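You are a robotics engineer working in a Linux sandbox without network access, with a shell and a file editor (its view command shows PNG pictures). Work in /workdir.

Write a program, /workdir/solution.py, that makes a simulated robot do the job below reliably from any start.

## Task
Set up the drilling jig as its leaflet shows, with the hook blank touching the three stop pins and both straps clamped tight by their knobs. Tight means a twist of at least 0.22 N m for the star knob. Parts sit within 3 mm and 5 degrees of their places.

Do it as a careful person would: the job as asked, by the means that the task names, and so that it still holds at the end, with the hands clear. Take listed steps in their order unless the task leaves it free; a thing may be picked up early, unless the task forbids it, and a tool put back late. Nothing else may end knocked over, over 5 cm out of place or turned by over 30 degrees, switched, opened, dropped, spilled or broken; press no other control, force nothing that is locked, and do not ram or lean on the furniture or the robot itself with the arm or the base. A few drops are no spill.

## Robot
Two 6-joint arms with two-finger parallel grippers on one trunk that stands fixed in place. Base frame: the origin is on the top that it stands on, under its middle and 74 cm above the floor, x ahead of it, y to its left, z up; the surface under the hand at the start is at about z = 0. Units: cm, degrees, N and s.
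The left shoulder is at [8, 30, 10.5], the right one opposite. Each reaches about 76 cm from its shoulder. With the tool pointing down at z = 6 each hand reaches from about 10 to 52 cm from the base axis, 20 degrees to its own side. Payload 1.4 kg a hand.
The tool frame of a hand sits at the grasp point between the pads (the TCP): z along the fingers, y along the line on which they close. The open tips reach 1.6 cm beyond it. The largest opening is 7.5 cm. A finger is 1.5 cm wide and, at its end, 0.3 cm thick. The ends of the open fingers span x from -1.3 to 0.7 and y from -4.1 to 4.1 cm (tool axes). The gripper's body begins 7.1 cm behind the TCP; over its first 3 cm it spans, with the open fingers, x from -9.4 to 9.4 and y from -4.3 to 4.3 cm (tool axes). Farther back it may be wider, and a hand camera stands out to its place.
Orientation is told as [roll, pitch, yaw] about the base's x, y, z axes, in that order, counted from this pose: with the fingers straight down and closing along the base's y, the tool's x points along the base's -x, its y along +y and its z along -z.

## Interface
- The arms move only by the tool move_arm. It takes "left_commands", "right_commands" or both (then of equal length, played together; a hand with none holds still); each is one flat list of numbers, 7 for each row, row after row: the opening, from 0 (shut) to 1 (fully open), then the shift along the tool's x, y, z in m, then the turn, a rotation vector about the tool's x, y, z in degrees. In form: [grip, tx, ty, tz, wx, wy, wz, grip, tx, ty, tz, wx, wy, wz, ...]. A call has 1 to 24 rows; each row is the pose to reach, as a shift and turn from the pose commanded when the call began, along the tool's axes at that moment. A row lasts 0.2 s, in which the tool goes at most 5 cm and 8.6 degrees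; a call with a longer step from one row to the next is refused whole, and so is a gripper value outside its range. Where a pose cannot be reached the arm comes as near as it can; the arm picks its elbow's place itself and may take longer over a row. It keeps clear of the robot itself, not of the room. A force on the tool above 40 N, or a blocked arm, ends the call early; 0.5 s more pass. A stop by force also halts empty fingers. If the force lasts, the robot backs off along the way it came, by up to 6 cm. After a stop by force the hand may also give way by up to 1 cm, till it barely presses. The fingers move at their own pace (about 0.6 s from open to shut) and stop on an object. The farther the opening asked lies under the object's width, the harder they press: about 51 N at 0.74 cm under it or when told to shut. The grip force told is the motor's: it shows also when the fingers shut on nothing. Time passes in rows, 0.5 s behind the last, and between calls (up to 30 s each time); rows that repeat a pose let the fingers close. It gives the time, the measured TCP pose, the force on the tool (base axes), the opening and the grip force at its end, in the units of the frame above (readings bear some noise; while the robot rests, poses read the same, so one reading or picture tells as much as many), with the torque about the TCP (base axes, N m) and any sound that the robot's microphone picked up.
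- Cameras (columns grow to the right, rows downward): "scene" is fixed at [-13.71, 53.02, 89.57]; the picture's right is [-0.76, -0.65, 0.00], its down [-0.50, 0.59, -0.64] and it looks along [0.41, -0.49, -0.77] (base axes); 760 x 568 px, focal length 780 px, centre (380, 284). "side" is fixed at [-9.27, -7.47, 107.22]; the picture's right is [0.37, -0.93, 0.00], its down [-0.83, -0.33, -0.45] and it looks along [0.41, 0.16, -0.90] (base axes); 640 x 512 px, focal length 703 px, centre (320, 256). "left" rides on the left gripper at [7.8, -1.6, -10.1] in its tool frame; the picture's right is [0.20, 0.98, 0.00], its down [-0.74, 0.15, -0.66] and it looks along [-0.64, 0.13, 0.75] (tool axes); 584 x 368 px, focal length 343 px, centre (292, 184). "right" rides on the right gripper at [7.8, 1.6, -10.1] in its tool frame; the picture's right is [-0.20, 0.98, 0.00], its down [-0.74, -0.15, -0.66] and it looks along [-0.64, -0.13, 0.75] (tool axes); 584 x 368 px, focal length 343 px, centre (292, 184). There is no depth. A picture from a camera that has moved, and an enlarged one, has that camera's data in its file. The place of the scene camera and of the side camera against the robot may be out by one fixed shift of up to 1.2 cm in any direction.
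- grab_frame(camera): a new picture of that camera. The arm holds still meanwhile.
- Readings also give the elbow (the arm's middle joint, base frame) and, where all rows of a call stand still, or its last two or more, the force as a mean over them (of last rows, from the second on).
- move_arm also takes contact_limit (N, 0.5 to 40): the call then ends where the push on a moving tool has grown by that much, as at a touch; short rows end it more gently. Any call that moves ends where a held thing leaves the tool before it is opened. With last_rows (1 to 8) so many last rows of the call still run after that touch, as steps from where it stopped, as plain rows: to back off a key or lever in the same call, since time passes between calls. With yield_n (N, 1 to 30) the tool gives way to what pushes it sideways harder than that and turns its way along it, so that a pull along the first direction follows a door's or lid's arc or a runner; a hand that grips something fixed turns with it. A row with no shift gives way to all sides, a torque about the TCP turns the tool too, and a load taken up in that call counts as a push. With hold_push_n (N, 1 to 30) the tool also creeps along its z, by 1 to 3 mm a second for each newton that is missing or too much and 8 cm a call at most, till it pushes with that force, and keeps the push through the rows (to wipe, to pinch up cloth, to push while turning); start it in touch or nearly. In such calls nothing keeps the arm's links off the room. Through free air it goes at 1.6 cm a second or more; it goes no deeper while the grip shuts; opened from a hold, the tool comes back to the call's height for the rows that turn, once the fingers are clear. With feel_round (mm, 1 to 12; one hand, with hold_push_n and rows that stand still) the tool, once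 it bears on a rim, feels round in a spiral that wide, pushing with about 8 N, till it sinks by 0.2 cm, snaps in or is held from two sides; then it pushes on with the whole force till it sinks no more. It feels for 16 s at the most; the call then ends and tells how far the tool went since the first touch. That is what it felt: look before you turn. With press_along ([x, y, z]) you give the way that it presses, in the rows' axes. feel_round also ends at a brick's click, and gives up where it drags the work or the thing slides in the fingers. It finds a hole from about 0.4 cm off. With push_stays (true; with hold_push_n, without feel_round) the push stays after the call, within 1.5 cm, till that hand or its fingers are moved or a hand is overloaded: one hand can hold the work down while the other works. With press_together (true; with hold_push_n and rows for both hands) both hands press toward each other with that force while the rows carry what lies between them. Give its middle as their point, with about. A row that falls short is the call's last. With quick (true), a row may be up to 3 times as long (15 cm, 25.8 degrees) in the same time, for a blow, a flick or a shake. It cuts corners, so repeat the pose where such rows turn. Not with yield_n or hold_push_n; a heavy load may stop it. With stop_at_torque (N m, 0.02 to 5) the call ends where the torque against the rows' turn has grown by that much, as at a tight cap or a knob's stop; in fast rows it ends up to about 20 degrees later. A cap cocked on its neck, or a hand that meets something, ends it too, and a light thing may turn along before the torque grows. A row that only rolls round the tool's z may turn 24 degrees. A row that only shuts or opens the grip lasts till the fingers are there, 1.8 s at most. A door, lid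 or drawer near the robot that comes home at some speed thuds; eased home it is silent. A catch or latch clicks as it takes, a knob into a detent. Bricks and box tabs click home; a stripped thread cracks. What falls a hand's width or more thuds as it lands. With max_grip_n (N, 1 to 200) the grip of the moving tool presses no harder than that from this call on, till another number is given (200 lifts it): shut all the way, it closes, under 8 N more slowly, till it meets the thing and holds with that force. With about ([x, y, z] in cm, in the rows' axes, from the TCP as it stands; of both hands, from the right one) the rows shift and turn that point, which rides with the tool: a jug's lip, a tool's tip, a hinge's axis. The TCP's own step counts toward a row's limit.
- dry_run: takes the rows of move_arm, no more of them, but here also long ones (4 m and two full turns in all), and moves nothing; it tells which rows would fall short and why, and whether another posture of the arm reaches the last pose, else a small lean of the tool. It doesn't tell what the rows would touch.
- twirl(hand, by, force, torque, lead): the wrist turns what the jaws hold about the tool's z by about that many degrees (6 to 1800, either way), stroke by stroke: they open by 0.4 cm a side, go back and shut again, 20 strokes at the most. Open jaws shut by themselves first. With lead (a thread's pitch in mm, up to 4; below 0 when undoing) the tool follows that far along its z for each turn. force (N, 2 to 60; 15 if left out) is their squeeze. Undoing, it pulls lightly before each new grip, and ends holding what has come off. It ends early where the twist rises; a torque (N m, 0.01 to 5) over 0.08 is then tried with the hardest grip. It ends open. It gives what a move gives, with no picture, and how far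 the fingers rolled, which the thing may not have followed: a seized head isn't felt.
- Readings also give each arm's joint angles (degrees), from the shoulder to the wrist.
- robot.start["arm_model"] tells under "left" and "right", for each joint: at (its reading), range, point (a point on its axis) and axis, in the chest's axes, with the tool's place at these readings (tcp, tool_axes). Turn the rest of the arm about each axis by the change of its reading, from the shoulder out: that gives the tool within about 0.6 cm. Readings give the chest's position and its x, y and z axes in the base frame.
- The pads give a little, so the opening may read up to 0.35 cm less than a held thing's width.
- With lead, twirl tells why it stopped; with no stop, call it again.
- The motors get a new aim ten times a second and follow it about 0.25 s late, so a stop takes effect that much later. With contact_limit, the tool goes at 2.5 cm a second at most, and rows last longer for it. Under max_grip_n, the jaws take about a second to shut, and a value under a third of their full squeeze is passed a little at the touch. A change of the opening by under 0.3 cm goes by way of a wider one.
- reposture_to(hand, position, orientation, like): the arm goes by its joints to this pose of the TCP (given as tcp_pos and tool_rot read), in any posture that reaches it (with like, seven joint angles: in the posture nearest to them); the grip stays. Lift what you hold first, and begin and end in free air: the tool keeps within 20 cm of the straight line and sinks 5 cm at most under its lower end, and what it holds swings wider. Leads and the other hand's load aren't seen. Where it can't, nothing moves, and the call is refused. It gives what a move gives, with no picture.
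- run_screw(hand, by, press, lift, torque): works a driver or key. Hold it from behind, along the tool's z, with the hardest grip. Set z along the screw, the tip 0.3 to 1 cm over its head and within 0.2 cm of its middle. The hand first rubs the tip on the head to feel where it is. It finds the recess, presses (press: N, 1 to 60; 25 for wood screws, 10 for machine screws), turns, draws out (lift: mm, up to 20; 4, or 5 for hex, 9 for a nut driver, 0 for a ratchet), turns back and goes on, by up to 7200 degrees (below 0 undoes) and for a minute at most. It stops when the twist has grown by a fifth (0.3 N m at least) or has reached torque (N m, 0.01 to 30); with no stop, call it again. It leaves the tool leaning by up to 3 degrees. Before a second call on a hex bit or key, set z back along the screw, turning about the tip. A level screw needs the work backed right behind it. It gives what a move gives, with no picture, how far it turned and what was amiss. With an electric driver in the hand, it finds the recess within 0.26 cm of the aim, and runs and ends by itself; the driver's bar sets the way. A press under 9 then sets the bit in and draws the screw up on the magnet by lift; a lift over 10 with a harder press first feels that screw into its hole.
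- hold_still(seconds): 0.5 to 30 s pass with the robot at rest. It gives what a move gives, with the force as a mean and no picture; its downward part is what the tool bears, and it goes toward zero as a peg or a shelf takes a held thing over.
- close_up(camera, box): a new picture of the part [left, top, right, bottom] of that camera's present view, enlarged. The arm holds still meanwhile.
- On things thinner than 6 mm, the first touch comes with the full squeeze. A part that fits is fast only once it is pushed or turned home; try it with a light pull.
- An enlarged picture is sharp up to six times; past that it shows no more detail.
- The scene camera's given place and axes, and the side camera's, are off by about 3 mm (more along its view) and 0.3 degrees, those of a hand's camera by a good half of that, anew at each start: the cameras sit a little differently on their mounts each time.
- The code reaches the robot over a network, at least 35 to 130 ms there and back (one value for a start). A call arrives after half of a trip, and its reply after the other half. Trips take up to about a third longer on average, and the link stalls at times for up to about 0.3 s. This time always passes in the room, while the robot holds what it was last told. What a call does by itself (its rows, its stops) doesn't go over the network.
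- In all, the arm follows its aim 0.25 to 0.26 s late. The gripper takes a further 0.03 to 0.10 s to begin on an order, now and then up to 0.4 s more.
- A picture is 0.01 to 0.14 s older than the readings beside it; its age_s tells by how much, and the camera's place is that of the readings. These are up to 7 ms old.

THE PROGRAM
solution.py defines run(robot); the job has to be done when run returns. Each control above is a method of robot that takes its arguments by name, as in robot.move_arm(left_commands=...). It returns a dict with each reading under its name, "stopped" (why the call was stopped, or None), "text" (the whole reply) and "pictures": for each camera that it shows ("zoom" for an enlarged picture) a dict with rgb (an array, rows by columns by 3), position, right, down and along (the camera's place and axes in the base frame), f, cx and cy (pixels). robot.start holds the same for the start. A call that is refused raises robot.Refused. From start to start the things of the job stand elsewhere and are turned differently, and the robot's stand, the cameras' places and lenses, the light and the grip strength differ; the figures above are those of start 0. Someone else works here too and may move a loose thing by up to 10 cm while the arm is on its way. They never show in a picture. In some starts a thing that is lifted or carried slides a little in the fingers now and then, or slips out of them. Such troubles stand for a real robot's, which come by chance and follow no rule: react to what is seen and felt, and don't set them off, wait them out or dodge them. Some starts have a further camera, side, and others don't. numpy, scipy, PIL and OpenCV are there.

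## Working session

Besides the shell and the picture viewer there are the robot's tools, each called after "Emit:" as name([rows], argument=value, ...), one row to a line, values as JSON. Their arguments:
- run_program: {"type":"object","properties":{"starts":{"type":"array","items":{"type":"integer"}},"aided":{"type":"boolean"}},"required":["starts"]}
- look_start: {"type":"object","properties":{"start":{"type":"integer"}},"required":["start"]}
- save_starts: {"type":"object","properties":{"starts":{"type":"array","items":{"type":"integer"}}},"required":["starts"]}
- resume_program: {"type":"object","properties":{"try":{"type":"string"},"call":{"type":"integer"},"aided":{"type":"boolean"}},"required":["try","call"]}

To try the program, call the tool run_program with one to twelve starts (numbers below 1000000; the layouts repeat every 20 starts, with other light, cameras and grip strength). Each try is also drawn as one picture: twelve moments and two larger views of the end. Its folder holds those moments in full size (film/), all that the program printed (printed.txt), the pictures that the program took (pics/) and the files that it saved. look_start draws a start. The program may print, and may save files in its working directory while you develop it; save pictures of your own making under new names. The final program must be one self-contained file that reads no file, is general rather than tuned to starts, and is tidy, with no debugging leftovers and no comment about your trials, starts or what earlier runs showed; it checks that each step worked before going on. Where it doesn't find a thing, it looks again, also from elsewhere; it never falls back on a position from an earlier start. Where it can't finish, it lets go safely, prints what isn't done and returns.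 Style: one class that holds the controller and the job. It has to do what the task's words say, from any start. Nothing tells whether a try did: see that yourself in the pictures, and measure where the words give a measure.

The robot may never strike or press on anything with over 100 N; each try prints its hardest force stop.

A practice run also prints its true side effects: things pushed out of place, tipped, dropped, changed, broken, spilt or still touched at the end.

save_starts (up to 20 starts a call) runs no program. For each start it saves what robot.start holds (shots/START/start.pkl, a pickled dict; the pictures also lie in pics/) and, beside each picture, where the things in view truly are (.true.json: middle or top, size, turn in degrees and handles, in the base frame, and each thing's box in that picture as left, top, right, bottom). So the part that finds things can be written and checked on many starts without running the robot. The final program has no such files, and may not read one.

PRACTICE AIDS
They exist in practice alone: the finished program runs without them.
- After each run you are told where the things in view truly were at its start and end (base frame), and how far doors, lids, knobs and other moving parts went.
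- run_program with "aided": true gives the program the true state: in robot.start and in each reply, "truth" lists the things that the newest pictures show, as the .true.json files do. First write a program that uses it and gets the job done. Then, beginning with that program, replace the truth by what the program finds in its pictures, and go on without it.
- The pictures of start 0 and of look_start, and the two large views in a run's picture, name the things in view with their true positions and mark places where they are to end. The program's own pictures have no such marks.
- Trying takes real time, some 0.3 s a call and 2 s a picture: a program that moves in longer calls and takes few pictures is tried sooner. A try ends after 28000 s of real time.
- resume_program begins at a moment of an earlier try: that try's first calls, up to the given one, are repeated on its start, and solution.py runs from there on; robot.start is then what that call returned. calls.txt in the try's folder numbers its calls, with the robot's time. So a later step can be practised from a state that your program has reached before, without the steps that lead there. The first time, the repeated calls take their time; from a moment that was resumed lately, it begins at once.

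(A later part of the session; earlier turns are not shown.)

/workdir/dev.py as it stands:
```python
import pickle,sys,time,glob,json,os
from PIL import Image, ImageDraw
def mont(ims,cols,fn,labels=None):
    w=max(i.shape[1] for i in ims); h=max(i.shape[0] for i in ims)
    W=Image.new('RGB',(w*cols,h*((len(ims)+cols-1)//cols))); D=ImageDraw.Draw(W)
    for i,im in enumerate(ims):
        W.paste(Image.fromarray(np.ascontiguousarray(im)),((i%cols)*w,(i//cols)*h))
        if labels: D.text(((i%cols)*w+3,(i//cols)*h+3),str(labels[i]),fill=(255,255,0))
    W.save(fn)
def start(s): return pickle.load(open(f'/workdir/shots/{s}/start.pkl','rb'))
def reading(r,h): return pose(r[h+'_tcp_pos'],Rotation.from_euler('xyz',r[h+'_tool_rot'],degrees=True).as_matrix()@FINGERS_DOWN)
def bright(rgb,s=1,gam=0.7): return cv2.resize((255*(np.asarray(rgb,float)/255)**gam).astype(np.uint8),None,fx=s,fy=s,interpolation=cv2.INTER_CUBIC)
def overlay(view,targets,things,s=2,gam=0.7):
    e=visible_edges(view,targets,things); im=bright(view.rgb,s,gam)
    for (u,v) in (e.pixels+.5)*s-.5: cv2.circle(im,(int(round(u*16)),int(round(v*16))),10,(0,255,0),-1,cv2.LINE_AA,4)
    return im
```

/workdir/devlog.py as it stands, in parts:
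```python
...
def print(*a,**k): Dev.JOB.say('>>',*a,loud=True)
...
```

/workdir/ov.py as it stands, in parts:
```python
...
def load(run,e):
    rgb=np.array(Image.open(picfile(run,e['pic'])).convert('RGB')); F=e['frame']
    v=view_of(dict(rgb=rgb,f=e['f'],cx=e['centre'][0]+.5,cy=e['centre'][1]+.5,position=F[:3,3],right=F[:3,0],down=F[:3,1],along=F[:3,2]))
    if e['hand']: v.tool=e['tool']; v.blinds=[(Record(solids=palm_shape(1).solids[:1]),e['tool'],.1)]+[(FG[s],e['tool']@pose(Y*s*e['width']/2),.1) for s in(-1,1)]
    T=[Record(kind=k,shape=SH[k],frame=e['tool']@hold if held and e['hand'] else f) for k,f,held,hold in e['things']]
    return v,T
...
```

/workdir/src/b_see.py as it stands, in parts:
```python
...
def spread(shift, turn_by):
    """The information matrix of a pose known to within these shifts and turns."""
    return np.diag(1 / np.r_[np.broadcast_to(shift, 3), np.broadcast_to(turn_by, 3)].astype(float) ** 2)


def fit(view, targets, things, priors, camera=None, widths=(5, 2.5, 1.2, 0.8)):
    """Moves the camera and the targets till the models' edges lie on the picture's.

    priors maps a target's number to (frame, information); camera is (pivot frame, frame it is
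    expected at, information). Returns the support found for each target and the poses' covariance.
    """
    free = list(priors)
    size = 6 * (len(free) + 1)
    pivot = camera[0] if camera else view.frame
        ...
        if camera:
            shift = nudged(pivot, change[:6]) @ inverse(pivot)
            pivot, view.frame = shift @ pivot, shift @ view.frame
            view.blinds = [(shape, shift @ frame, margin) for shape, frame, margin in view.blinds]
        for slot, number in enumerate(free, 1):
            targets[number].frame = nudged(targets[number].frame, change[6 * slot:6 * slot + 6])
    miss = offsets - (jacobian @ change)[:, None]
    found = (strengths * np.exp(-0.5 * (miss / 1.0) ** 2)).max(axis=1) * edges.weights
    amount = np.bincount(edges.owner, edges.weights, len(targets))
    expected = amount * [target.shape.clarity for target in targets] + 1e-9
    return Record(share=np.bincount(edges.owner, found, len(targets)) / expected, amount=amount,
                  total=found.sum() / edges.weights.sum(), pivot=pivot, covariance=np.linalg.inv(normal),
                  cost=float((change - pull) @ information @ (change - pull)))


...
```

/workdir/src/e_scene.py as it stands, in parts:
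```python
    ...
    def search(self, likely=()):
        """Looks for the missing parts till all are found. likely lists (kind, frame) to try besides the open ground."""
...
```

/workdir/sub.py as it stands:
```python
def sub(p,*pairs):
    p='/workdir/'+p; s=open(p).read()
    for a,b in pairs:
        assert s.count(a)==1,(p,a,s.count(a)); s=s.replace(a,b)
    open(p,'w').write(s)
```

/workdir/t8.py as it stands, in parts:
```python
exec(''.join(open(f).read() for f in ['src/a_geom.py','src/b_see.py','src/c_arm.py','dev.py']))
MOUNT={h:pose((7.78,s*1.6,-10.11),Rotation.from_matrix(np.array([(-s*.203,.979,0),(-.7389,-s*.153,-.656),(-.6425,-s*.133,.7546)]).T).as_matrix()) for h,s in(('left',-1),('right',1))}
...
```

View /workdir/tmp/a.png

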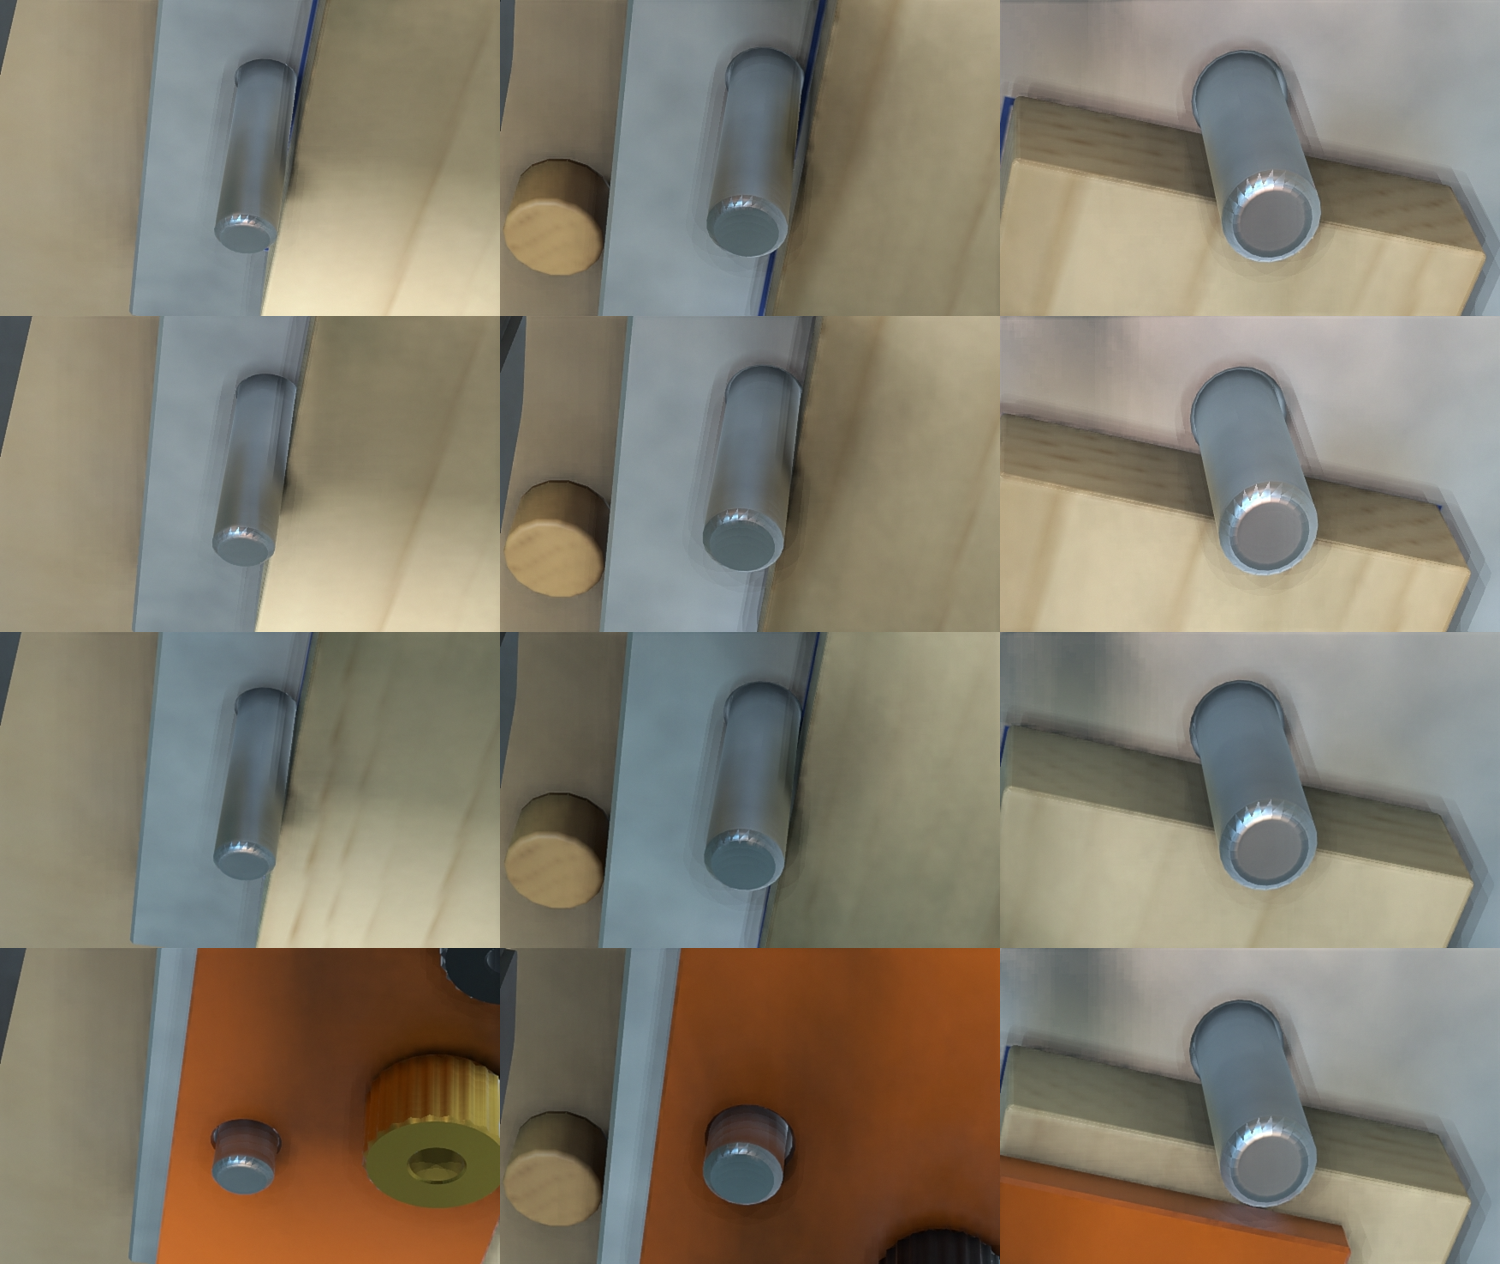

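```bash
cd /workdir; sed -n '/^17[0-9]|/,/^20[0-9]|.*RESULT/p' runs/010_start6/trace.txt | sed -n '/== block/,/RESULT/p' | head -22| cut -c1-190; python3 ov.py 010_start6 71 72 73 74
```

```text
177|69|288s == block
177|69|288s   plan block right lean 13 final cost 2.2 [42.21 -20.67 1.19] 0.1s
179|70|291s    look r sure 0.87/322 c4 d [0.06 0.12 0.15 0.23 -0.21 0.15] block 0.88/300 [-0.08 -0.00 -0.01 0.10 -0.17 -0.06] 0.1s
181|71|293s    look r sure 0.85/336 c2 d [0.15 -0.04 0.06 0.11 -0.12 -0.09] block 0.86/309 [0.08 0.01 -0.01 -0.02 -0.15 0.09] 0.1s
186|72|297s    look r sure 0.85/20 c0 d [0.03 -0.02 0.05 -0.03 -0.10 -0.02] 0.1s
186|72|297s    held block 0.63 d [-0.39 0.02 1.65 -0.29 0.08 -0.61] w 5.15 true[41.68 -20.72] y-93 t0 z1.2 [43.05 -20.78 1.18]
188|73|303s    look r sure 0.64/466 c8 d [0.08 -0.25 0.04 0.11 0.20 -0.13] 0.1s
188|73|303s    held block 0.58 d [-0.00 -0.00 -0.00 -0.04 -0.01 -0.09] w 5.04 true[33.38 5.58] y-90 t0 z4.5 [34.71 5.60 4.58]
189|73|305s      peck aim [0.00 0.00 0.73] at [0.06 -0.12 0.52 -0.04 -0.24 0.04] F [ 2.8  4.  -3.7]
190|73|306s      lowered block [0.10 -0.15 0.01 0.14 0.05 -0.09] F [ 5.5  7.8 -1.5]
193|74|310s    look r sure 0.64/683 c3 d [-0.11 0.04 0.03 0.11 0.01 0.16] block 0.60/295 [-0.07 -0.03 0.04 -0.05 0.24 0.29] 0.1s
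193|74|310s RESULT block r13 pecks 1 [-0.07 -0.03 0.05] tilt 0.2 0.60 true[33.28 6.18] y-90 t0 z2.8
```

View /workdir/tmp/a.png

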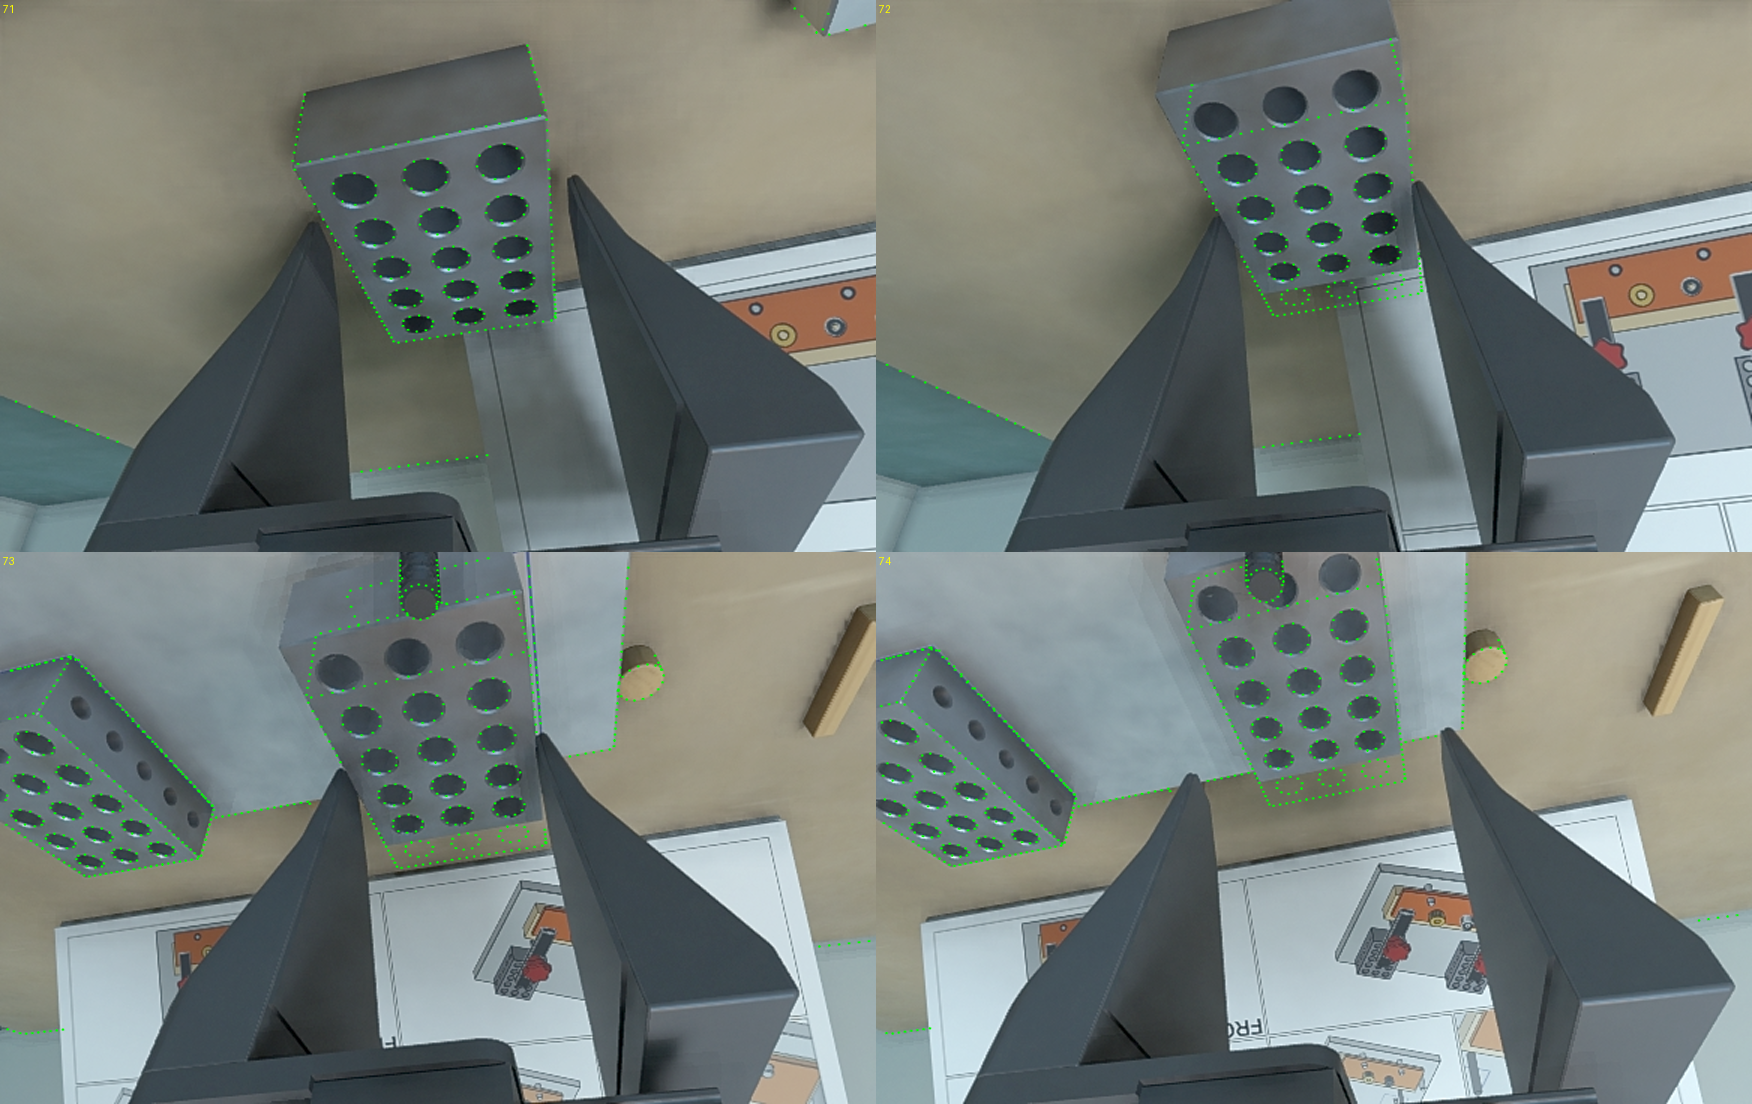

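```bash
cd /workdir; python3 - <<'E'
import pickle,numpy as np
np.set_printoptions(precision=2,suppress=True,linewidth=170)
for s,a,b in((6,178,190),(4,190,212),(2,195,202)):
    print(s)
    for m in pickle.load(open(f'runs/010_start{s}/moves.pkl','rb')):
        if a<=m['n']<=b: print(m['n'],'%.1f'%m['t'],m['hand'][0],len(m['aims']),m['tool'][:3,3],'w',m['width'],'F',m['force'],m['options'],m['held'] and m['held'][0])
E
sed -n '/== block/,/RESULT/p' runs/010_start4/trace.txt | sed -n 8,32p | cut -c1-180; python3 ov.py 010_start4 79 80 81 82
```

```text
6
178 291.1 r 11 [ 41.85 -20.6    7.25] w 6.67 F [2.  1.5 3.1] {} None
180 292.8 r 5 [ 41.68 -20.71   3.7 ] w 6.67 F [0.7 0.5 1.5] {} None
182 293.7 r 1 [ 41.79 -20.61   3.46] w 6.67 F [-0.6  0.5  0.4] {} None
183 294.5 r 1 [ 41.93 -20.64   3.65] w 6.67 F [-2.  -1.  -2.5] {} None
184 296.0 r 1 [ 41.94 -20.63   3.65] w 5.04 F [ 1.7 -0.4  1.4] {'max_grip_n': 200} None
185 297.0 r 2 [ 42.   -20.66   5.17] w 5.15 F [ 2.4  1.5 -2.5] {} block
187 302.6 r 20 [33.65  5.89  8.55] w 5.04 F [ 4.6  4.3 -2. ] {} block
189 305.3 r 9 [33.75  6.08  7.29] w 5.04 F [ 2.8  4.  -3.7] {} block
190 306.4 r 3 [33.81  6.04  6.79] w 5.04 F [ 5.5  7.8 -1.5] {} block
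4
190 297.9 r 7 [ 57.25 -27.05   4.39] w 6.65 F [6.  0.1 0.9] {} None
192 299.0 r 2 [ 57.48 -26.95   4.45] w 6.65 F [-4.  -0.5 -1.5] {} None
193 299.9 r 2 [ 57.21 -26.99   3.83] w 6.65 F [-4.2 -0.6 -1.6] {} None
194 300.9 r 2 [ 57.32 -27.02   4.45] w 6.65 F [ 1.7 -0.3  0.4] {} None
195 302.4 r 1 [ 57.26 -26.98   4.41] w 5.25 F [-6.5 -1.7 -0.1] {'max_grip_n': 200} None
196 303.3 r 2 [ 56.55 -27.08   5.13] w 5.17 F [-2.5 -0.7 -7.4] {} block
199 312.6 r 37 [14.36  0.32  3.89] w 5.17 F [-0.6  1.6  0.1] {} block
201 314.0 r 3 [14.18  0.26  3.75] w 5.17 F [ 1.4  3.7 -2.4] {} block
202 315.0 r 2 [14.16  0.24  3.75] w 5.17 F [ 1.6  4.5 -2.5] {} block
203 315.9 r 2 [14.02  0.04  3.78] w 5.17 F [ 1.2  1.9 -2.9] {} block
204 316.7 r 1 [13.9   0.02  3.79] w 5.17 F [ 1.8  1.1 -2.7] {} block
205 317.9 r 3 [14.04  0.06  3.73] w 5.14 F [-0.4  3.5  2.2] {} block
206 319.2 r 4 [14.08  0.07  3.71] w 5.14 F [-1.8  3.   3.8] {} block
207 320.0 r 1 [13.98  0.01  3.74] w 5.14 F [-0.2 -1.8 -0.3] {} block
208 321.9 r 6 [14.   -0.46  6.32] w 6.64 F [-1.4 -4.1 -2.4] {} None
211 329.5 r 30 [ 24.29 -41.03  14.79] w 6.64 F [ 1.9 -0.2  0.5] {} None
2
195 318.2 r 11 [40.97  2.53  5.68] w 5.06 F [ 5.   5.4 -2.9] {} block
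196 320.6 r 9 [41.11  2.17  5.73] w 5.06 F [ 5.7  5.8 -2.9] {} block
198 323.9 r 12 [41.19  2.39  5.7 ] w 5.06 F [ 7.2  7.1 -2.5] {} block
199 326.1 r 8 [40.71  2.29  5.71] w 5.06 F [ 2.8  4.2 -4.5] {} block
200 328.9 r 11 [41.12  2.53  5.75] w 5.06 F [ 3.8  5.8 -4.1] {} block
201 331.1 r 8 [40.94  2.29  5.72] w 5.06 F [ 6.3  7.9 -3. ] {} block
202 333.7 r 10 [40.94  2.52  5.77] w 5.06 F [ 5.3  5.4 -3.2] {} block
181|76|279s    held block 0.74 d [-0.00 -0.00 -0.00 0.14 -0.01 0.01] w 5.07 true[40.42 -2.65] y90 t0 z4.7 [40.48 -2.63 4.68]
182|76|282s      peck aim [0.00 0.00 0.73] at [0.13 -0.06 0.10 -0.27 0.07 -0.16] F [ 3.3  2.9 -3. ]
183|76|283s      lowered block [0.13 -0.08 0.00 -0.17 0.07 -0.15] F [ 6.7  4.7 -0.3]
186|77|285s    look r sure 0.73/648 c2 d [-0.05 0.08 -0.03 -0.05 -0.06 0.21] block 0.72/319 [0.01 0.06 -0.02 -0.11 0.13 0.18] 0.2s
186|77|285s RESULT block r7 pecks 1 [0.01 0.06 -0.02] tilt 0.2 0.72 true[40.22 -2.45] y90 t0 z2.8
186|77|285s == block
186|77|285s   plan block right lean 0 VIA [14.00 0.00 0.00] cost 5.9 [57.58 -26.95 1.19] 2.9s
189|78|296s    look r sure 0.81/345 c0 d [0.02 -0.00 -0.01 -0.01 -0.01 -0.01] block 0.81/328 [-0.04 -0.03 0.00 0.10 -0.12 -0.25] 0.1s
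191|79|298s    look r sure 0.77/361 c1 d [0.02 -0.04 -0.01 0.00 -0.04 -0.05] block 0.77/347 [-0.02 0.14 0.00 0.06 0.09 0.26] 0.1s
197|80|303s    look r sure 0.75/13 c0 d [-0.05 -0.00 -0.09 -0.00 0.16 -0.01] 0.0s
197|80|303s    held block 0.31 d [0.01 -0.06 0.04 -0.83 -0.82 1.52] w 5.17 true[56.82 -26.95] y4 t1 z1.6 [57.22 -26.88 1.93]
200|81|313s    look r sure 0.72/235 c4 d [-0.03 -0.00 -0.16 -0.15 0.16 0.22] 0.1s
200|81|313s    held block 0.37 d [-0.00 -0.03 0.00 -0.60 0.00 0.51] w 5.17 true[14.22 0.45] y1 t9 z0.0 [14.51 0.43 0.53]
206|81|319s      lowered block [0.26 0.15 0.50 0.24 -0.41 0.05] F [-1.8  3.   3.8]
209|82|322s    look r sure 0.76/694 c6 d [-0.07 0.03 -0.02 -0.02 0.20 -0.04] block 0.83/318 [0.07 0.10 -0.04 -0.46 0.19 1.72] 0.1s
209|82|322s   plan block left lean 0 final cost 0.2 [14.33 0.25 -0.04] 0.0s
214|83|339s    look l sure 0.84/623 c5 d [0.01 0.11 0.00 -0.04 0.05 0.23] block 0.90/318 [-0.07 -0.07 -0.01 -0.17 0.16 0.18] 0.2s
216|84|341s    look l sure 0.84/475 c4 d [0.05 0.05 -0.05 0.19 0.09 0.02] block 0.90/335 [0.03 0.02 0.00 -0.02 0.11 -0.02] 0.1s
219|85|343s    look l sure 0.76/167 c4 d [-0.01 -0.04 -0.11 0.09 0.10 -0.20] 0.1s
219|85|343s    held block 0.88 d [0.02 0.03 -0.00 0.15 -0.01 0.04] w 5.04 true[14.32 0.15] y2 t0 z0.4 [14.31 0.18 0.45]
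222|86|350s    look l sure 0.84/230 c1 d [0.07 0.05 -0.08 0.03 -0.02 0.09] 0.1s
222|86|350s    held block 0.70 d [-0.00 0.00 -0.00 -0.02 -0.00 -0.07] w 5.04 true[40.42 11.15] y90 t0 z5.2 [40.43 11.18 5.21]
223|86|353s      peck aim [0.00 0.00 0.73] at [0.02 0.03 0.21 0.04 -0.08 -0.10] F [-0.3 -0.9 -3.4]
224|86|354s      lowered block [0.05 0.01 -0.07 0.04 -0.18 -0.10] F [ 0.5  0.1 -1.2]
227|87|357s    look l sure 0.71/541 c2 d [-0.03 -0.03 -0.03 -0.12 0.10 0.14] block 0.71/322 [-0.03 0.00 0.04 -0.10 0.50 0.22] 0.1s
```

View /workdir/tmp/a.png

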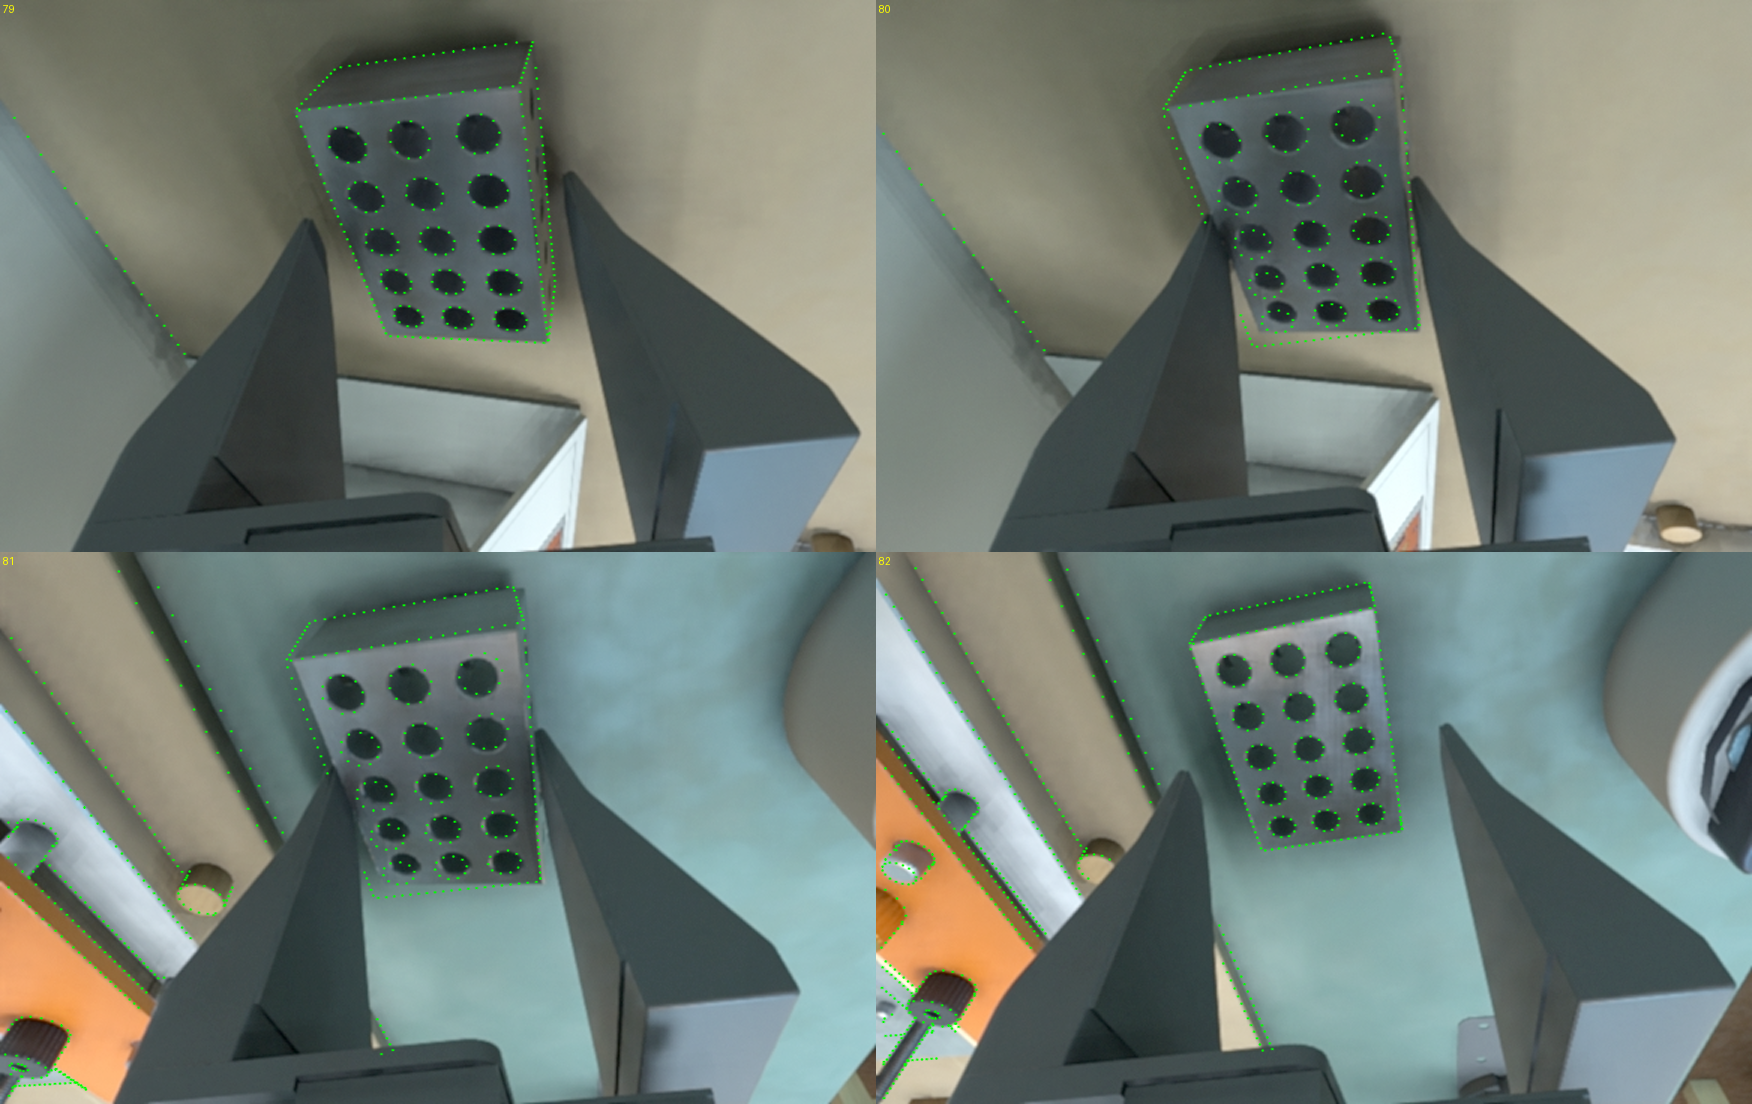

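```bash
cd /workdir; sed -n '/== block/,/RESULT/p' runs/010_start2/trace.txt | head -75 | cut -c1-150 | grep -v " look "
```

```text
154|64|234s == block
154|64|234s   plan block right lean 7 final cost 1.1 [49.34 -32.58 1.18] 0.2s
165|67|254s    held block 0.88 d [-0.07 -0.02 -0.15 -0.02 -0.29 0.07] w 5.06 true[49.04 -32.28] y121 t1 z1.8 [48.96 -32.50 1.95]
166|67|259s    raised 6
167|68|259s    held block 0.82 d [-0.00 -0.00 -0.00 0.01 0.01 0.06] w 5.06 true[42.34 2.92] y90 t7 z9.6 [42.45 3.02 10.09]
169|69|262s    held block 0.80 d [0.00 0.00 -0.00 0.03 -0.01 -0.10] w 5.06 true[40.04 1.12] y89 t4 z4.4 [40.01 1.08 4.70]
170|69|264s      peck aim [0.00 0.00 0.73] at [-0.14 -0.18 0.79 0.20 0.01 0.24] F [ 5.5  5.6 -3.7]
171|69|267s      peck aim [0.08 0.11 0.76] at [-0.07 -0.21 0.76 0.10 0.00 0.13] F [-2.8 -1.6 -7.1]
172|69|269s      peck aim [0.10 0.17 0.76] at [-0.01 0.02 1.58 0.49 -0.51 0.12] F [ 0.5  0.9 -4.8]
173|69|272s      peck aim [0.14 0.16 0.78] at [-0.06 -0.06 0.81 0.03 -0.00 0.41] F [ 4.4  5.5 -3.6]
174|70|272s    held block 0.79 d [-0.00 0.00 -0.00 0.02 -0.01 -0.05] w 5.06 true[40.94 2.32] y91 t1 z3.5 [40.94 2.31 3.49]
175|70|274s      peck aim [0.19 0.18 0.79] at [0.08 -0.05 0.94 -0.07 -0.18 0.22] F [ 3.5  4.7 -4. ]
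176|70|277s      peck aim [0.12 0.28 0.81] at [-0.05 0.06 0.71 0.04 -0.13 0.21] F [ 9.2  8.9 -2.5]
177|70|280s      peck aim [0.23 0.26 0.81] at [0.03 0.09 0.80 -0.12 -0.06 0.28] F [ 5.2  6.  -3.9]
178|70|282s      peck aim [0.27 0.19 0.81] at [0.06 -0.08 0.75 -0.08 0.04 0.26] F [ 7.6 10.1 -2. ]
179|70|285s      peck aim [0.29 0.27 0.80] at [0.10 0.01 0.59 0.02 0.14 0.26] F [ 6.4  7.4 -3.4]
181|70|288s      lowered block [-0.20 -0.13 0.64 0.80 -0.63 0.41] F [6.5 5.  2.4]
182|70|291s      peck aim [0.02 0.25 0.75] at [-0.13 -0.04 0.79 0.19 -0.17 0.18] F [ 4.2  6.4 -3.3]
183|71|291s    held block 0.79 d [0.00 0.00 0.00 0.00 -0.01 0.01] w 5.06 true[41.04 2.22] y90 t0 z3.5 [41.04 2.16 3.47]
184|71|294s      peck aim [0.08 0.36 0.75] at [-0.13 0.07 0.70 -0.01 0.11 0.68] F [-0.6  0.9 -5.4]
185|71|296s      peck aim [0.26 0.40 0.75] at [0.14 0.11 0.74 -0.06 0.01 -0.44] F [ 5.8  5.8 -3. ]
186|71|299s      peck aim [0.13 0.44 0.74] at [0.01 0.12 0.91 -0.22 -0.07 0.14] F [ 3.5  3.2 -4.5]
187|71|301s      peck aim [0.24 0.13 0.74] at [0.07 -0.09 0.77 -0.11 0.09 0.81] F [ 5.5  5.6 -3.7]
188|71|304s      peck aim [0.07 0.44 0.77] at [-0.11 0.12 0.76 -0.14 0.17 -0.40] F [ 7.1  7.5 -2.4]
189|71|306s      peck aim [0.37 0.25 0.76] at [0.10 0.10 0.89 0.06 0.05 0.41] F [ 4.6  4.6 -4. ]
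190|72|306s    held block 0.77 d [-0.00 0.00 -0.00 0.01 -0.01 0.00] w 5.06 true[41.24 2.42] y90 t0 z3.6 [41.23 2.42 3.61]
191|72|308s      peck aim [0.28 0.07 0.77] at [0.03 -0.18 0.76 -0.15 -0.06 0.82] F [ 5.6  5.5 -4.2]
192|72|311s      peck aim [0.42 0.18 0.77] at [0.22 -0.06 0.77 -0.11 0.13 -0.30] F [ 7.   7.1 -3.9]
193|72|313s      peck aim [-0.01 0.24 0.77] at [-0.14 -0.19 0.75 -0.38 -0.00 -0.04] F [ 4.1  4.1 -3.4]
194|72|315s      peck aim [-0.02 0.29 0.76] at [-0.23 0.04 0.80 0.17 -0.16 0.63] F [ 8.5  8.1 -2.7]
195|72|318s      peck aim [0.19 0.52 0.77] at [-0.02 0.21 0.70 -0.31 0.04 -0.35] F [ 5.   5.4 -2.9]
196|72|321s      peck aim [0.35 0.11 0.76] at [0.13 -0.14 0.75 -0.11 -0.10 0.16] F [ 5.7  5.8 -2.9]
197|73|321s    held block 0.78 d [-0.00 0.00 -0.00 -0.05 -0.01 0.01] w 5.06 true[41.34 2.22] y90 t0 z3.5 [41.31 2.15 3.45]
198|73|324s      peck aim [0.44 0.37 0.75] at [0.19 0.08 0.72 -0.18 0.33 0.70] F [ 7.2  7.1 -2.5]
199|73|326s      peck aim [0.01 0.22 0.75] at [-0.28 -0.02 0.74 -0.20 0.06 -0.70] F [ 2.8  4.2 -4.5]
200|73|329s      peck aim [0.32 0.51 0.74] at [0.12 0.22 0.77 -0.11 0.22 0.08] F [ 3.8  5.8 -4.1]
201|73|331s      peck aim [0.17 0.22 0.74] at [-0.06 -0.01 0.75 0.07 0.17 0.69] F [ 6.3  7.9 -3. ]
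202|73|334s      peck aim [0.05 0.48 0.75] at [-0.04 0.22 0.80 0.05 -0.23 -0.38] F [ 5.3  5.4 -3.2]
203|73|336s      peck aim [0.31 0.03 0.75] at [0.08 -0.21 0.73 -0.04 0.04 0.26] F [ 1.   2.2 -4.9]
204|74|336s    held block 0.78 d [-0.00 -0.00 -0.00 0.03 -0.01 0.01] w 5.06 true[41.24 2.12] y90 t0 z3.5 [41.25 2.07 3.48]
205|74|339s      peck aim [-0.01 0.44 0.75] at [-0.11 0.13 0.77 -0.05 0.03 0.77] F [ 9.9 10.8 -2.8]
206|74|342s      peck aim [0.45 0.30 0.77] at [0.20 -0.03 0.74 -0.09 0.07 -0.26] F [ 6.5  7.  -4.1]
207|74|344s      peck aim [-0.01 0.50 0.75] at [-0.13 0.14 0.73 -0.21 -0.06 -0.08] F [ 6.2  5.8 -2.9]
208|74|346s      peck aim [-0.04 0.21 0.74] at [-0.19 -0.13 0.72 -0.30 -0.01 0.67] F [ 4.4  3.3 -3.6]
209|74|349s      peck aim [0.38 0.11 0.73] at [0.07 -0.12 0.71 -0.18 -0.07 -0.41] F [ 5.  7. -3.]
210|74|351s      peck aim [0.47 0.41 0.73] at [0.31 0.12 0.76 -0.12 -0.03 0.18] F [ 4.8  5.5 -3. ]
211|75|351s    held block 0.78 d [-0.00 0.00 -0.00 -0.02 -0.01 -0.02] w 5.06 true[41.44 2.42] y90 t0 z3.5 [41.50 2.39 3.49]
212|75|354s      peck aim [0.43 0.08 0.73] at [0.16 -0.21 0.72 -0.11 -0.17 0.78] F [ 6.7  5.5 -3.6]
213|75|356s      peck aim [-0.02 0.50 0.72] at [-0.23 0.15 0.74 -0.07 -0.09 -0.34] F [ 6.6  6.9 -3.5]
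213|75|356s >> Trouble: the block does not go in.
216|76|360s    held block 0.84 d [-0.00 -0.01 0.00 -0.01 -0.13 0.07] w 5.06 true[41.24 2.62] y90 t1 z7.1 [41.29 2.60 7.21]
218|77|361s    held block 0.80 d [-0.00 0.00 -0.00 -0.04 -0.00 -0.02] w 5.06 true[40.74 2.12] y90 t1 z4.7 [40.74 2.12 4.78]
219|77|364s      peck aim [0.00 0.00 0.73] at [-0.22 -0.12 0.82 -0.24 0.21 0.08] F [ 4.5  4.4 -4.2]
220|77|366s      peck aim [0.13 0.07 0.78] at [-0.01 -0.13 0.71 -0.12 0.03 0.10] F [ 7.4  7.5 -2.5]
221|77|369s      peck aim [0.13 0.14 0.73] at [0.01 -0.08 0.76 -0.09 0.14 0.29] F [ 5.2  4.6 -3.3]
222|77|371s      peck aim [0.13 0.17 0.74] at [-0.02 -0.01 0.63 -0.12 0.01 0.10] F [ 7.3  7.4 -3.1]
223|78|371s    held block 0.79 d [-0.00 0.00 -0.00 -0.03 -0.00 -0.05] w 5.06 true[41.24 2.22] y90 t1 z3.4 [41.22 2.23 3.38]
224|78|374s      peck aim [0.17 0.21 0.73] at [0.00 -0.02 0.51 -0.18 0.08 0.16] F [ 6.   5.2 -3.6]
226|78|376s      lowered block [-0.11 0.05 -0.09 0.27 -0.17 0.22] F [ 3.6  3.8 -1.5]
229|79|380s RESULT block r7 pecks 41 [-0.04 -0.04 -0.01] tilt 0.1 0.78 true[41.24 2.32] y90 t0 z2.8
```

```bash
cd /workdir; python3 - <<'E'
import pickle,numpy as np
for s in (0,2,3,4,5,6,7):
    L=pickle.load(open(f'runs/010_start{s}/log.pkl','rb')); T={}
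    for e in L[-8:]:
        for t in e['truth']: T[(t['name'],round(t['centre'][1]/4))]=t
    p=[t for t in T.values() if t['name']=='jig plate'][0]
    print(s,p['yaw'],[(t['name'][-5:],round(t['centre'][0]-p['centre'][0],1),round(t['centre'][1]-p['centre'][1],1),t['yaw']) for t in T.values() if t['name'] in('clamp strap','drilling template','hook blank')])
E
grep -h "turn" runs/010_start5/trace.txt | sed -n '1,40p' | cut -c1-140 | awk 'NR%3==1 || NR>14' | head -30
```

```text
0 -90.0 [('blank', -4.9, 0.0, 90.0), ('plate', -6.5, 0.1, -89.0), ('strap', 0.1, -6.9, -90.0), ('strap', 0.1, 6.7, -90.0)]
2 -90.0 [('blank', -5.0, 0.1, -90.0), ('plate', -6.5, 0.0, -90.0), ('strap', 0.2, -6.8, -90.0), ('strap', 0.1, 6.9, 90.0)]
3 -90.0 [('blank', -5.0, 0.1, 90.0), ('plate', -6.5, 0.0, -90.0), ('strap', 0.2, -6.7, 90.0), ('strap', 0.1, 6.9, 90.0)]
4 -90.0 [('blank', -5.0, 0.0, 90.0), ('plate', -6.5, 0.0, -90.0), ('strap', 0.2, -6.8, -90.0), ('strap', 0.1, 6.7, -90.0)]
5 -90.0 [('blank', -4.9, 0.1, -90.0), ('plate', -6.6, 0.0, -90.0), ('strap', 0.2, -6.7, -90.0), ('strap', 0.1, 6.7, 90.0)]
6 -90.0 [('blank', -5.0, 0.0, -90.0), ('plate', -6.5, -0.1, -90.0), ('strap', 0.1, -6.8, -90.0), ('strap', 0.1, 6.7, -90.0)]
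7 -90.0 [('blank', -5.1, 0.0, 90.0), ('plate', -6.6, 0.1, -90.0), ('strap', 0.1, -6.8, -90.0), ('strap', 0.0, 6.7, -90.0)]
294|102|478s     turn 160 -70 False w 3.65 F [5.9 3.7 3.3] T [-0.18  0.11  0.1 ] lag 0.6 z 7.21
312|104|531s     turn 160 -70 False w 3.69 F [3.8 2.1 1.7] T [-0.09 -0.1   0.07] lag 0.8 z 6.78
325|105|572s     turn 160 -70 False w 3.69 F [5.7 3.5 0.9] T [-0.05  0.04  0.08] lag 1.1 z 6.60
331|106|582s     turn 148 142 False w 3.57 F [-3.9 -4.8  0. ] T [-0.13 -0.05  0.1 ] lag 0.5 z 6.34
334|106|586s     turn 130 124 False w 3.57 F [-6.5 -7.4  0.2] T [ 0.53 -0.38  0.06] lag 0.0 z 6.34
336|106|589s     turn 118 112 False w 3.57 F [1.2 1.5 0.2] T [-0.11  0.32  0.1 ] lag 0.6 z 6.34
337|106|590s     turn 112 106 False w 3.57 F [-5.3 -4.7 -0.4] T [-0.05  0.13  0.09] lag 0.8 z 6.34
338|106|592s     turn 106 100 False w 3.57 F [-0.6  0.5 -0.3] T [ 0.25 -0.64  0.05] lag 0.2 z 6.34
339|106|593s     turn 100 94 False w 3.57 F [-5.  -4.5  0. ] T [ 0.15 -0.36  0.1 ] lag 0.7 z 6.34
340|106|594s     turn 94 88 False w 3.57 F [-1.  -1.7 -1. ] T [-0.23  0.46  0.07] lag 1.3 z 6.34
341|106|596s     turn 88 82 False w 3.57 F [-5.9 -3.7  0.6] T [ 0.18 -0.31  0.1 ] lag 1.0 z 6.34
342|106|598s     turn 82 76 False w 3.57 F [-5.9 -6.3 -0.1] T [ 0.27 -0.38  0.06] lag 0.6 z 6.34
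345|106|602s     turn 160 154 False w 3.61 F [-2.2 -3.  -0.3] T [-0.16  0.14  0.08] lag 1.2 z 6.34
346|106|604s     turn 154 148 False w 3.58 F [-6.3 -7.5 -0.1] T [ 0.28 -0.41  0.06] lag 0.2 z 6.34
347|106|605s     turn 148 142 False w 3.58 F [-3.2 -2.7 -1. ] T [-0.06  0.04  0.08] lag 0.6 z 6.34
348|106|607s     turn 142 136 False w 3.58 F [-5.5 -7.3  0.2] T [ 0.45 -0.23  0.09] lag 0.5 z 6.34
349|106|608s     turn 136 130 False w 3.58 F [-3.  -3.   0.5] T [-0.05  0.    0.12] lag 0.9 z 6.34
350|106|609s     turn 130 124 False w 3.58 F [-2.  -2.5  0.3] T [-0.06  0.12  0.06] lag 1.1 z 6.34
351|106|611s     turn 124 118 False w 3.58 F [-3.1 -4.1 -0.1] T [ 0.28 -0.38  0.1 ] lag 0.4 z 6.34
352|106|612s     turn 118 112 False w 3.62 F [-1.  -2.8 -0.3] T [-0.27  0.44  0.05] lag 0.9 z 6.34
353|106|614s     turn 112 106 False w 3.6 F [-3.4 -4.1 -1.8] T [-0.04  0.12  0.1 ] lag 0.8 z 6.34
354|106|615s     turn 106 100 False w 3.6 F [ 0.3 -0.6  0.4] T [-0.16  0.13  0.06] lag 0.8 z 6.34
355|106|617s     turn 100 94 False w 3.6 F [-2.2 -2.5  0.3] T [-0.14  0.2   0.06] lag 1.0 z 6.34
356|106|618s     turn 94 88 False w 3.6 F [-0.8 -0.9  0.4] T [-0.03  0.39  0.1 ] lag 1.1 z 6.34
357|106|620s     turn 88 82 False w 3.6 F [-2.4 -3.5  0.1] T [-0.06  0.25  0.08] lag 1.2 z 6.34
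358|106|621s     turn 82 76 False w 3.6 F [-3.1 -3.5  0. ] T [-0.01  0.36  0.12] lag 0.9 z 6.34
361|106|626s     turn 160 154 False w 3.64 F [ 0.5 -0.9  0.5] T [ 0.15 -0.2   0.07] lag 0.5 z 6.34
362|106|627s     turn 154 148 False w 3.64 F [-1.8 -3.7 -0.1] T [-0.15  0.02  0.09] lag 1.2 z 6.34
363|106|629s     turn 148 142 False w 3.64 F [-2.2 -2.3  0.3] T [-0.41  0.33  0.09] lag 1.2 z 6.34
364|106|630s     turn 142 136 False w 3.64 F [-4.  -4.4  0.6] T [ 0.39 -0.32  0.03] lag 0.1 z 6.34
```

```bash
cd /workdir; cp -r src old/src_010; python3 - <<'E'
from sub import sub
sub('src/b_see.py',
('''def fit(view, targets,''','''def share_of(found, weights, normals):
    """How much of the edges was found; the few that run across count as much as the many that run along."""
    found, sought = (np.linalg.det((normals.T * part) @ normals + (0.02 * part.sum() + 1e-6) * np.eye(2))
                     for part in (found, weights))
    return np.sqrt(found / sought) if weights.sum() else 0.0


def fit(view, targets,'''),
('''    amount = np.bincount(edges.owner, edges.weights, len(targets))
    expected = amount * [target.shape.clarity for target in targets] + 1e-9
    return Record(share=np.bincount(edges.owner, found, len(targets)) / expected, amount=amount,
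''','''    amount = np.bincount(edges.owner, edges.weights, len(targets))
    share = [share_of(found[own], edges.weights[own], edges.normals[own]) / target.shape.clarity
             for number, target in enumerate(targets) for own in [edges.owner == number]]
    return Record(share=share, amount=amount, old=np.bincount(edges.owner, found, len(targets)) / (amount+1e-9),
'''))
E
cat > t14.py <<'E'
import sys; sys.argv=['x']
exec(open('ov.py').read().split("if __name__")[0])
NAMES={'pin':'stop pin','blank':'hook blank','template':'drilling template','small bush':'small drill bush','large bush':'large drill bush','block':'heel block','strap':'clamp strap','knob':'star knob'}
from collections import defaultdict
R=defaultdict(list)
for s in range(8):
    run=f'010_start{s}'; L=pickle.load(open(f'runs/{run}/log.pkl','rb')); tr=open(f'runs/{run}/trace.txt').read().split('\n')
    conf=[l for l in tr if ' confirm ' in l]; k=0
    for e in L:
        if e['tag']=='confirm':
            v,T=load(run,e); p=T[-1]; l=conf[k]; k+=1
            r=fit(v,[p],T,{0:(p.frame,spread(.01,.1))},None,(0.8,))
            m=re.search(r'true\[(\S+) (\S+)\]',l) if (re:=__import__('re')) else 0
            ok=m and np.hypot(float(m[1])-p.frame[0,3],float(m[2])-p.frame[1,3])<0.9
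            R[p.kind,bool(ok)].append('%.2f>%.2f'%(r.old[0],r.share[0]*p.shape.clarity))
for k in sorted(R): print(k,' '.join(R[k]))
E
python3 t14.py
```

```text
('blank', True) 0.71>0.65 0.89>0.91 0.92>0.93 0.89>0.89 0.89>0.90 0.91>0.92 0.87>0.87 0.90>0.90 0.93>0.93 0.95>0.94 0.72>0.66
('block', False) 0.38>0.36 0.38>0.36 0.38>0.36 0.38>0.36 0.15>0.15 0.14>0.14
('block', True) 0.84>0.84 0.85>0.84 0.90>0.90 0.88>0.88 0.86>0.87 0.83>0.83 0.86>0.85 0.80>0.80 0.80>0.80 0.83>0.83 0.82>0.81 0.91>0.91 0.17>0.17 0.82>0.82 0.87>0.87 0.90>0.89 0.90>0.89 0.85>0.85 0.86>0.86
('knob', True) 0.58>0.57
('large bush', False) 0.32>0.32 0.34>0.34 0.39>0.37 0.41>0.40
('large bush', True) 0.90>0.90 0.78>0.78 0.82>0.82 0.59>0.59 0.80>0.80 0.65>0.65 0.84>0.84 0.86>0.86
('pin', False) 0.70>0.55 0.61>0.55 0.46>0.47
('pin', True) 0.69>0.73 0.68>0.73 0.65>0.65 0.66>0.66
('small bush', False) 0.27>0.27 0.23>0.23 0.34>0.34 0.13>0.09 0.27>0.27 0.31>0.26 0.38>0.38 0.33>0.33 0.15>0.12
('small bush', True) 0.81>0.81 0.81>0.81 0.89>0.89 0.78>0.78 0.85>0.84 0.82>0.82 0.81>0.81 0.82>0.82 0.81>0.81
```

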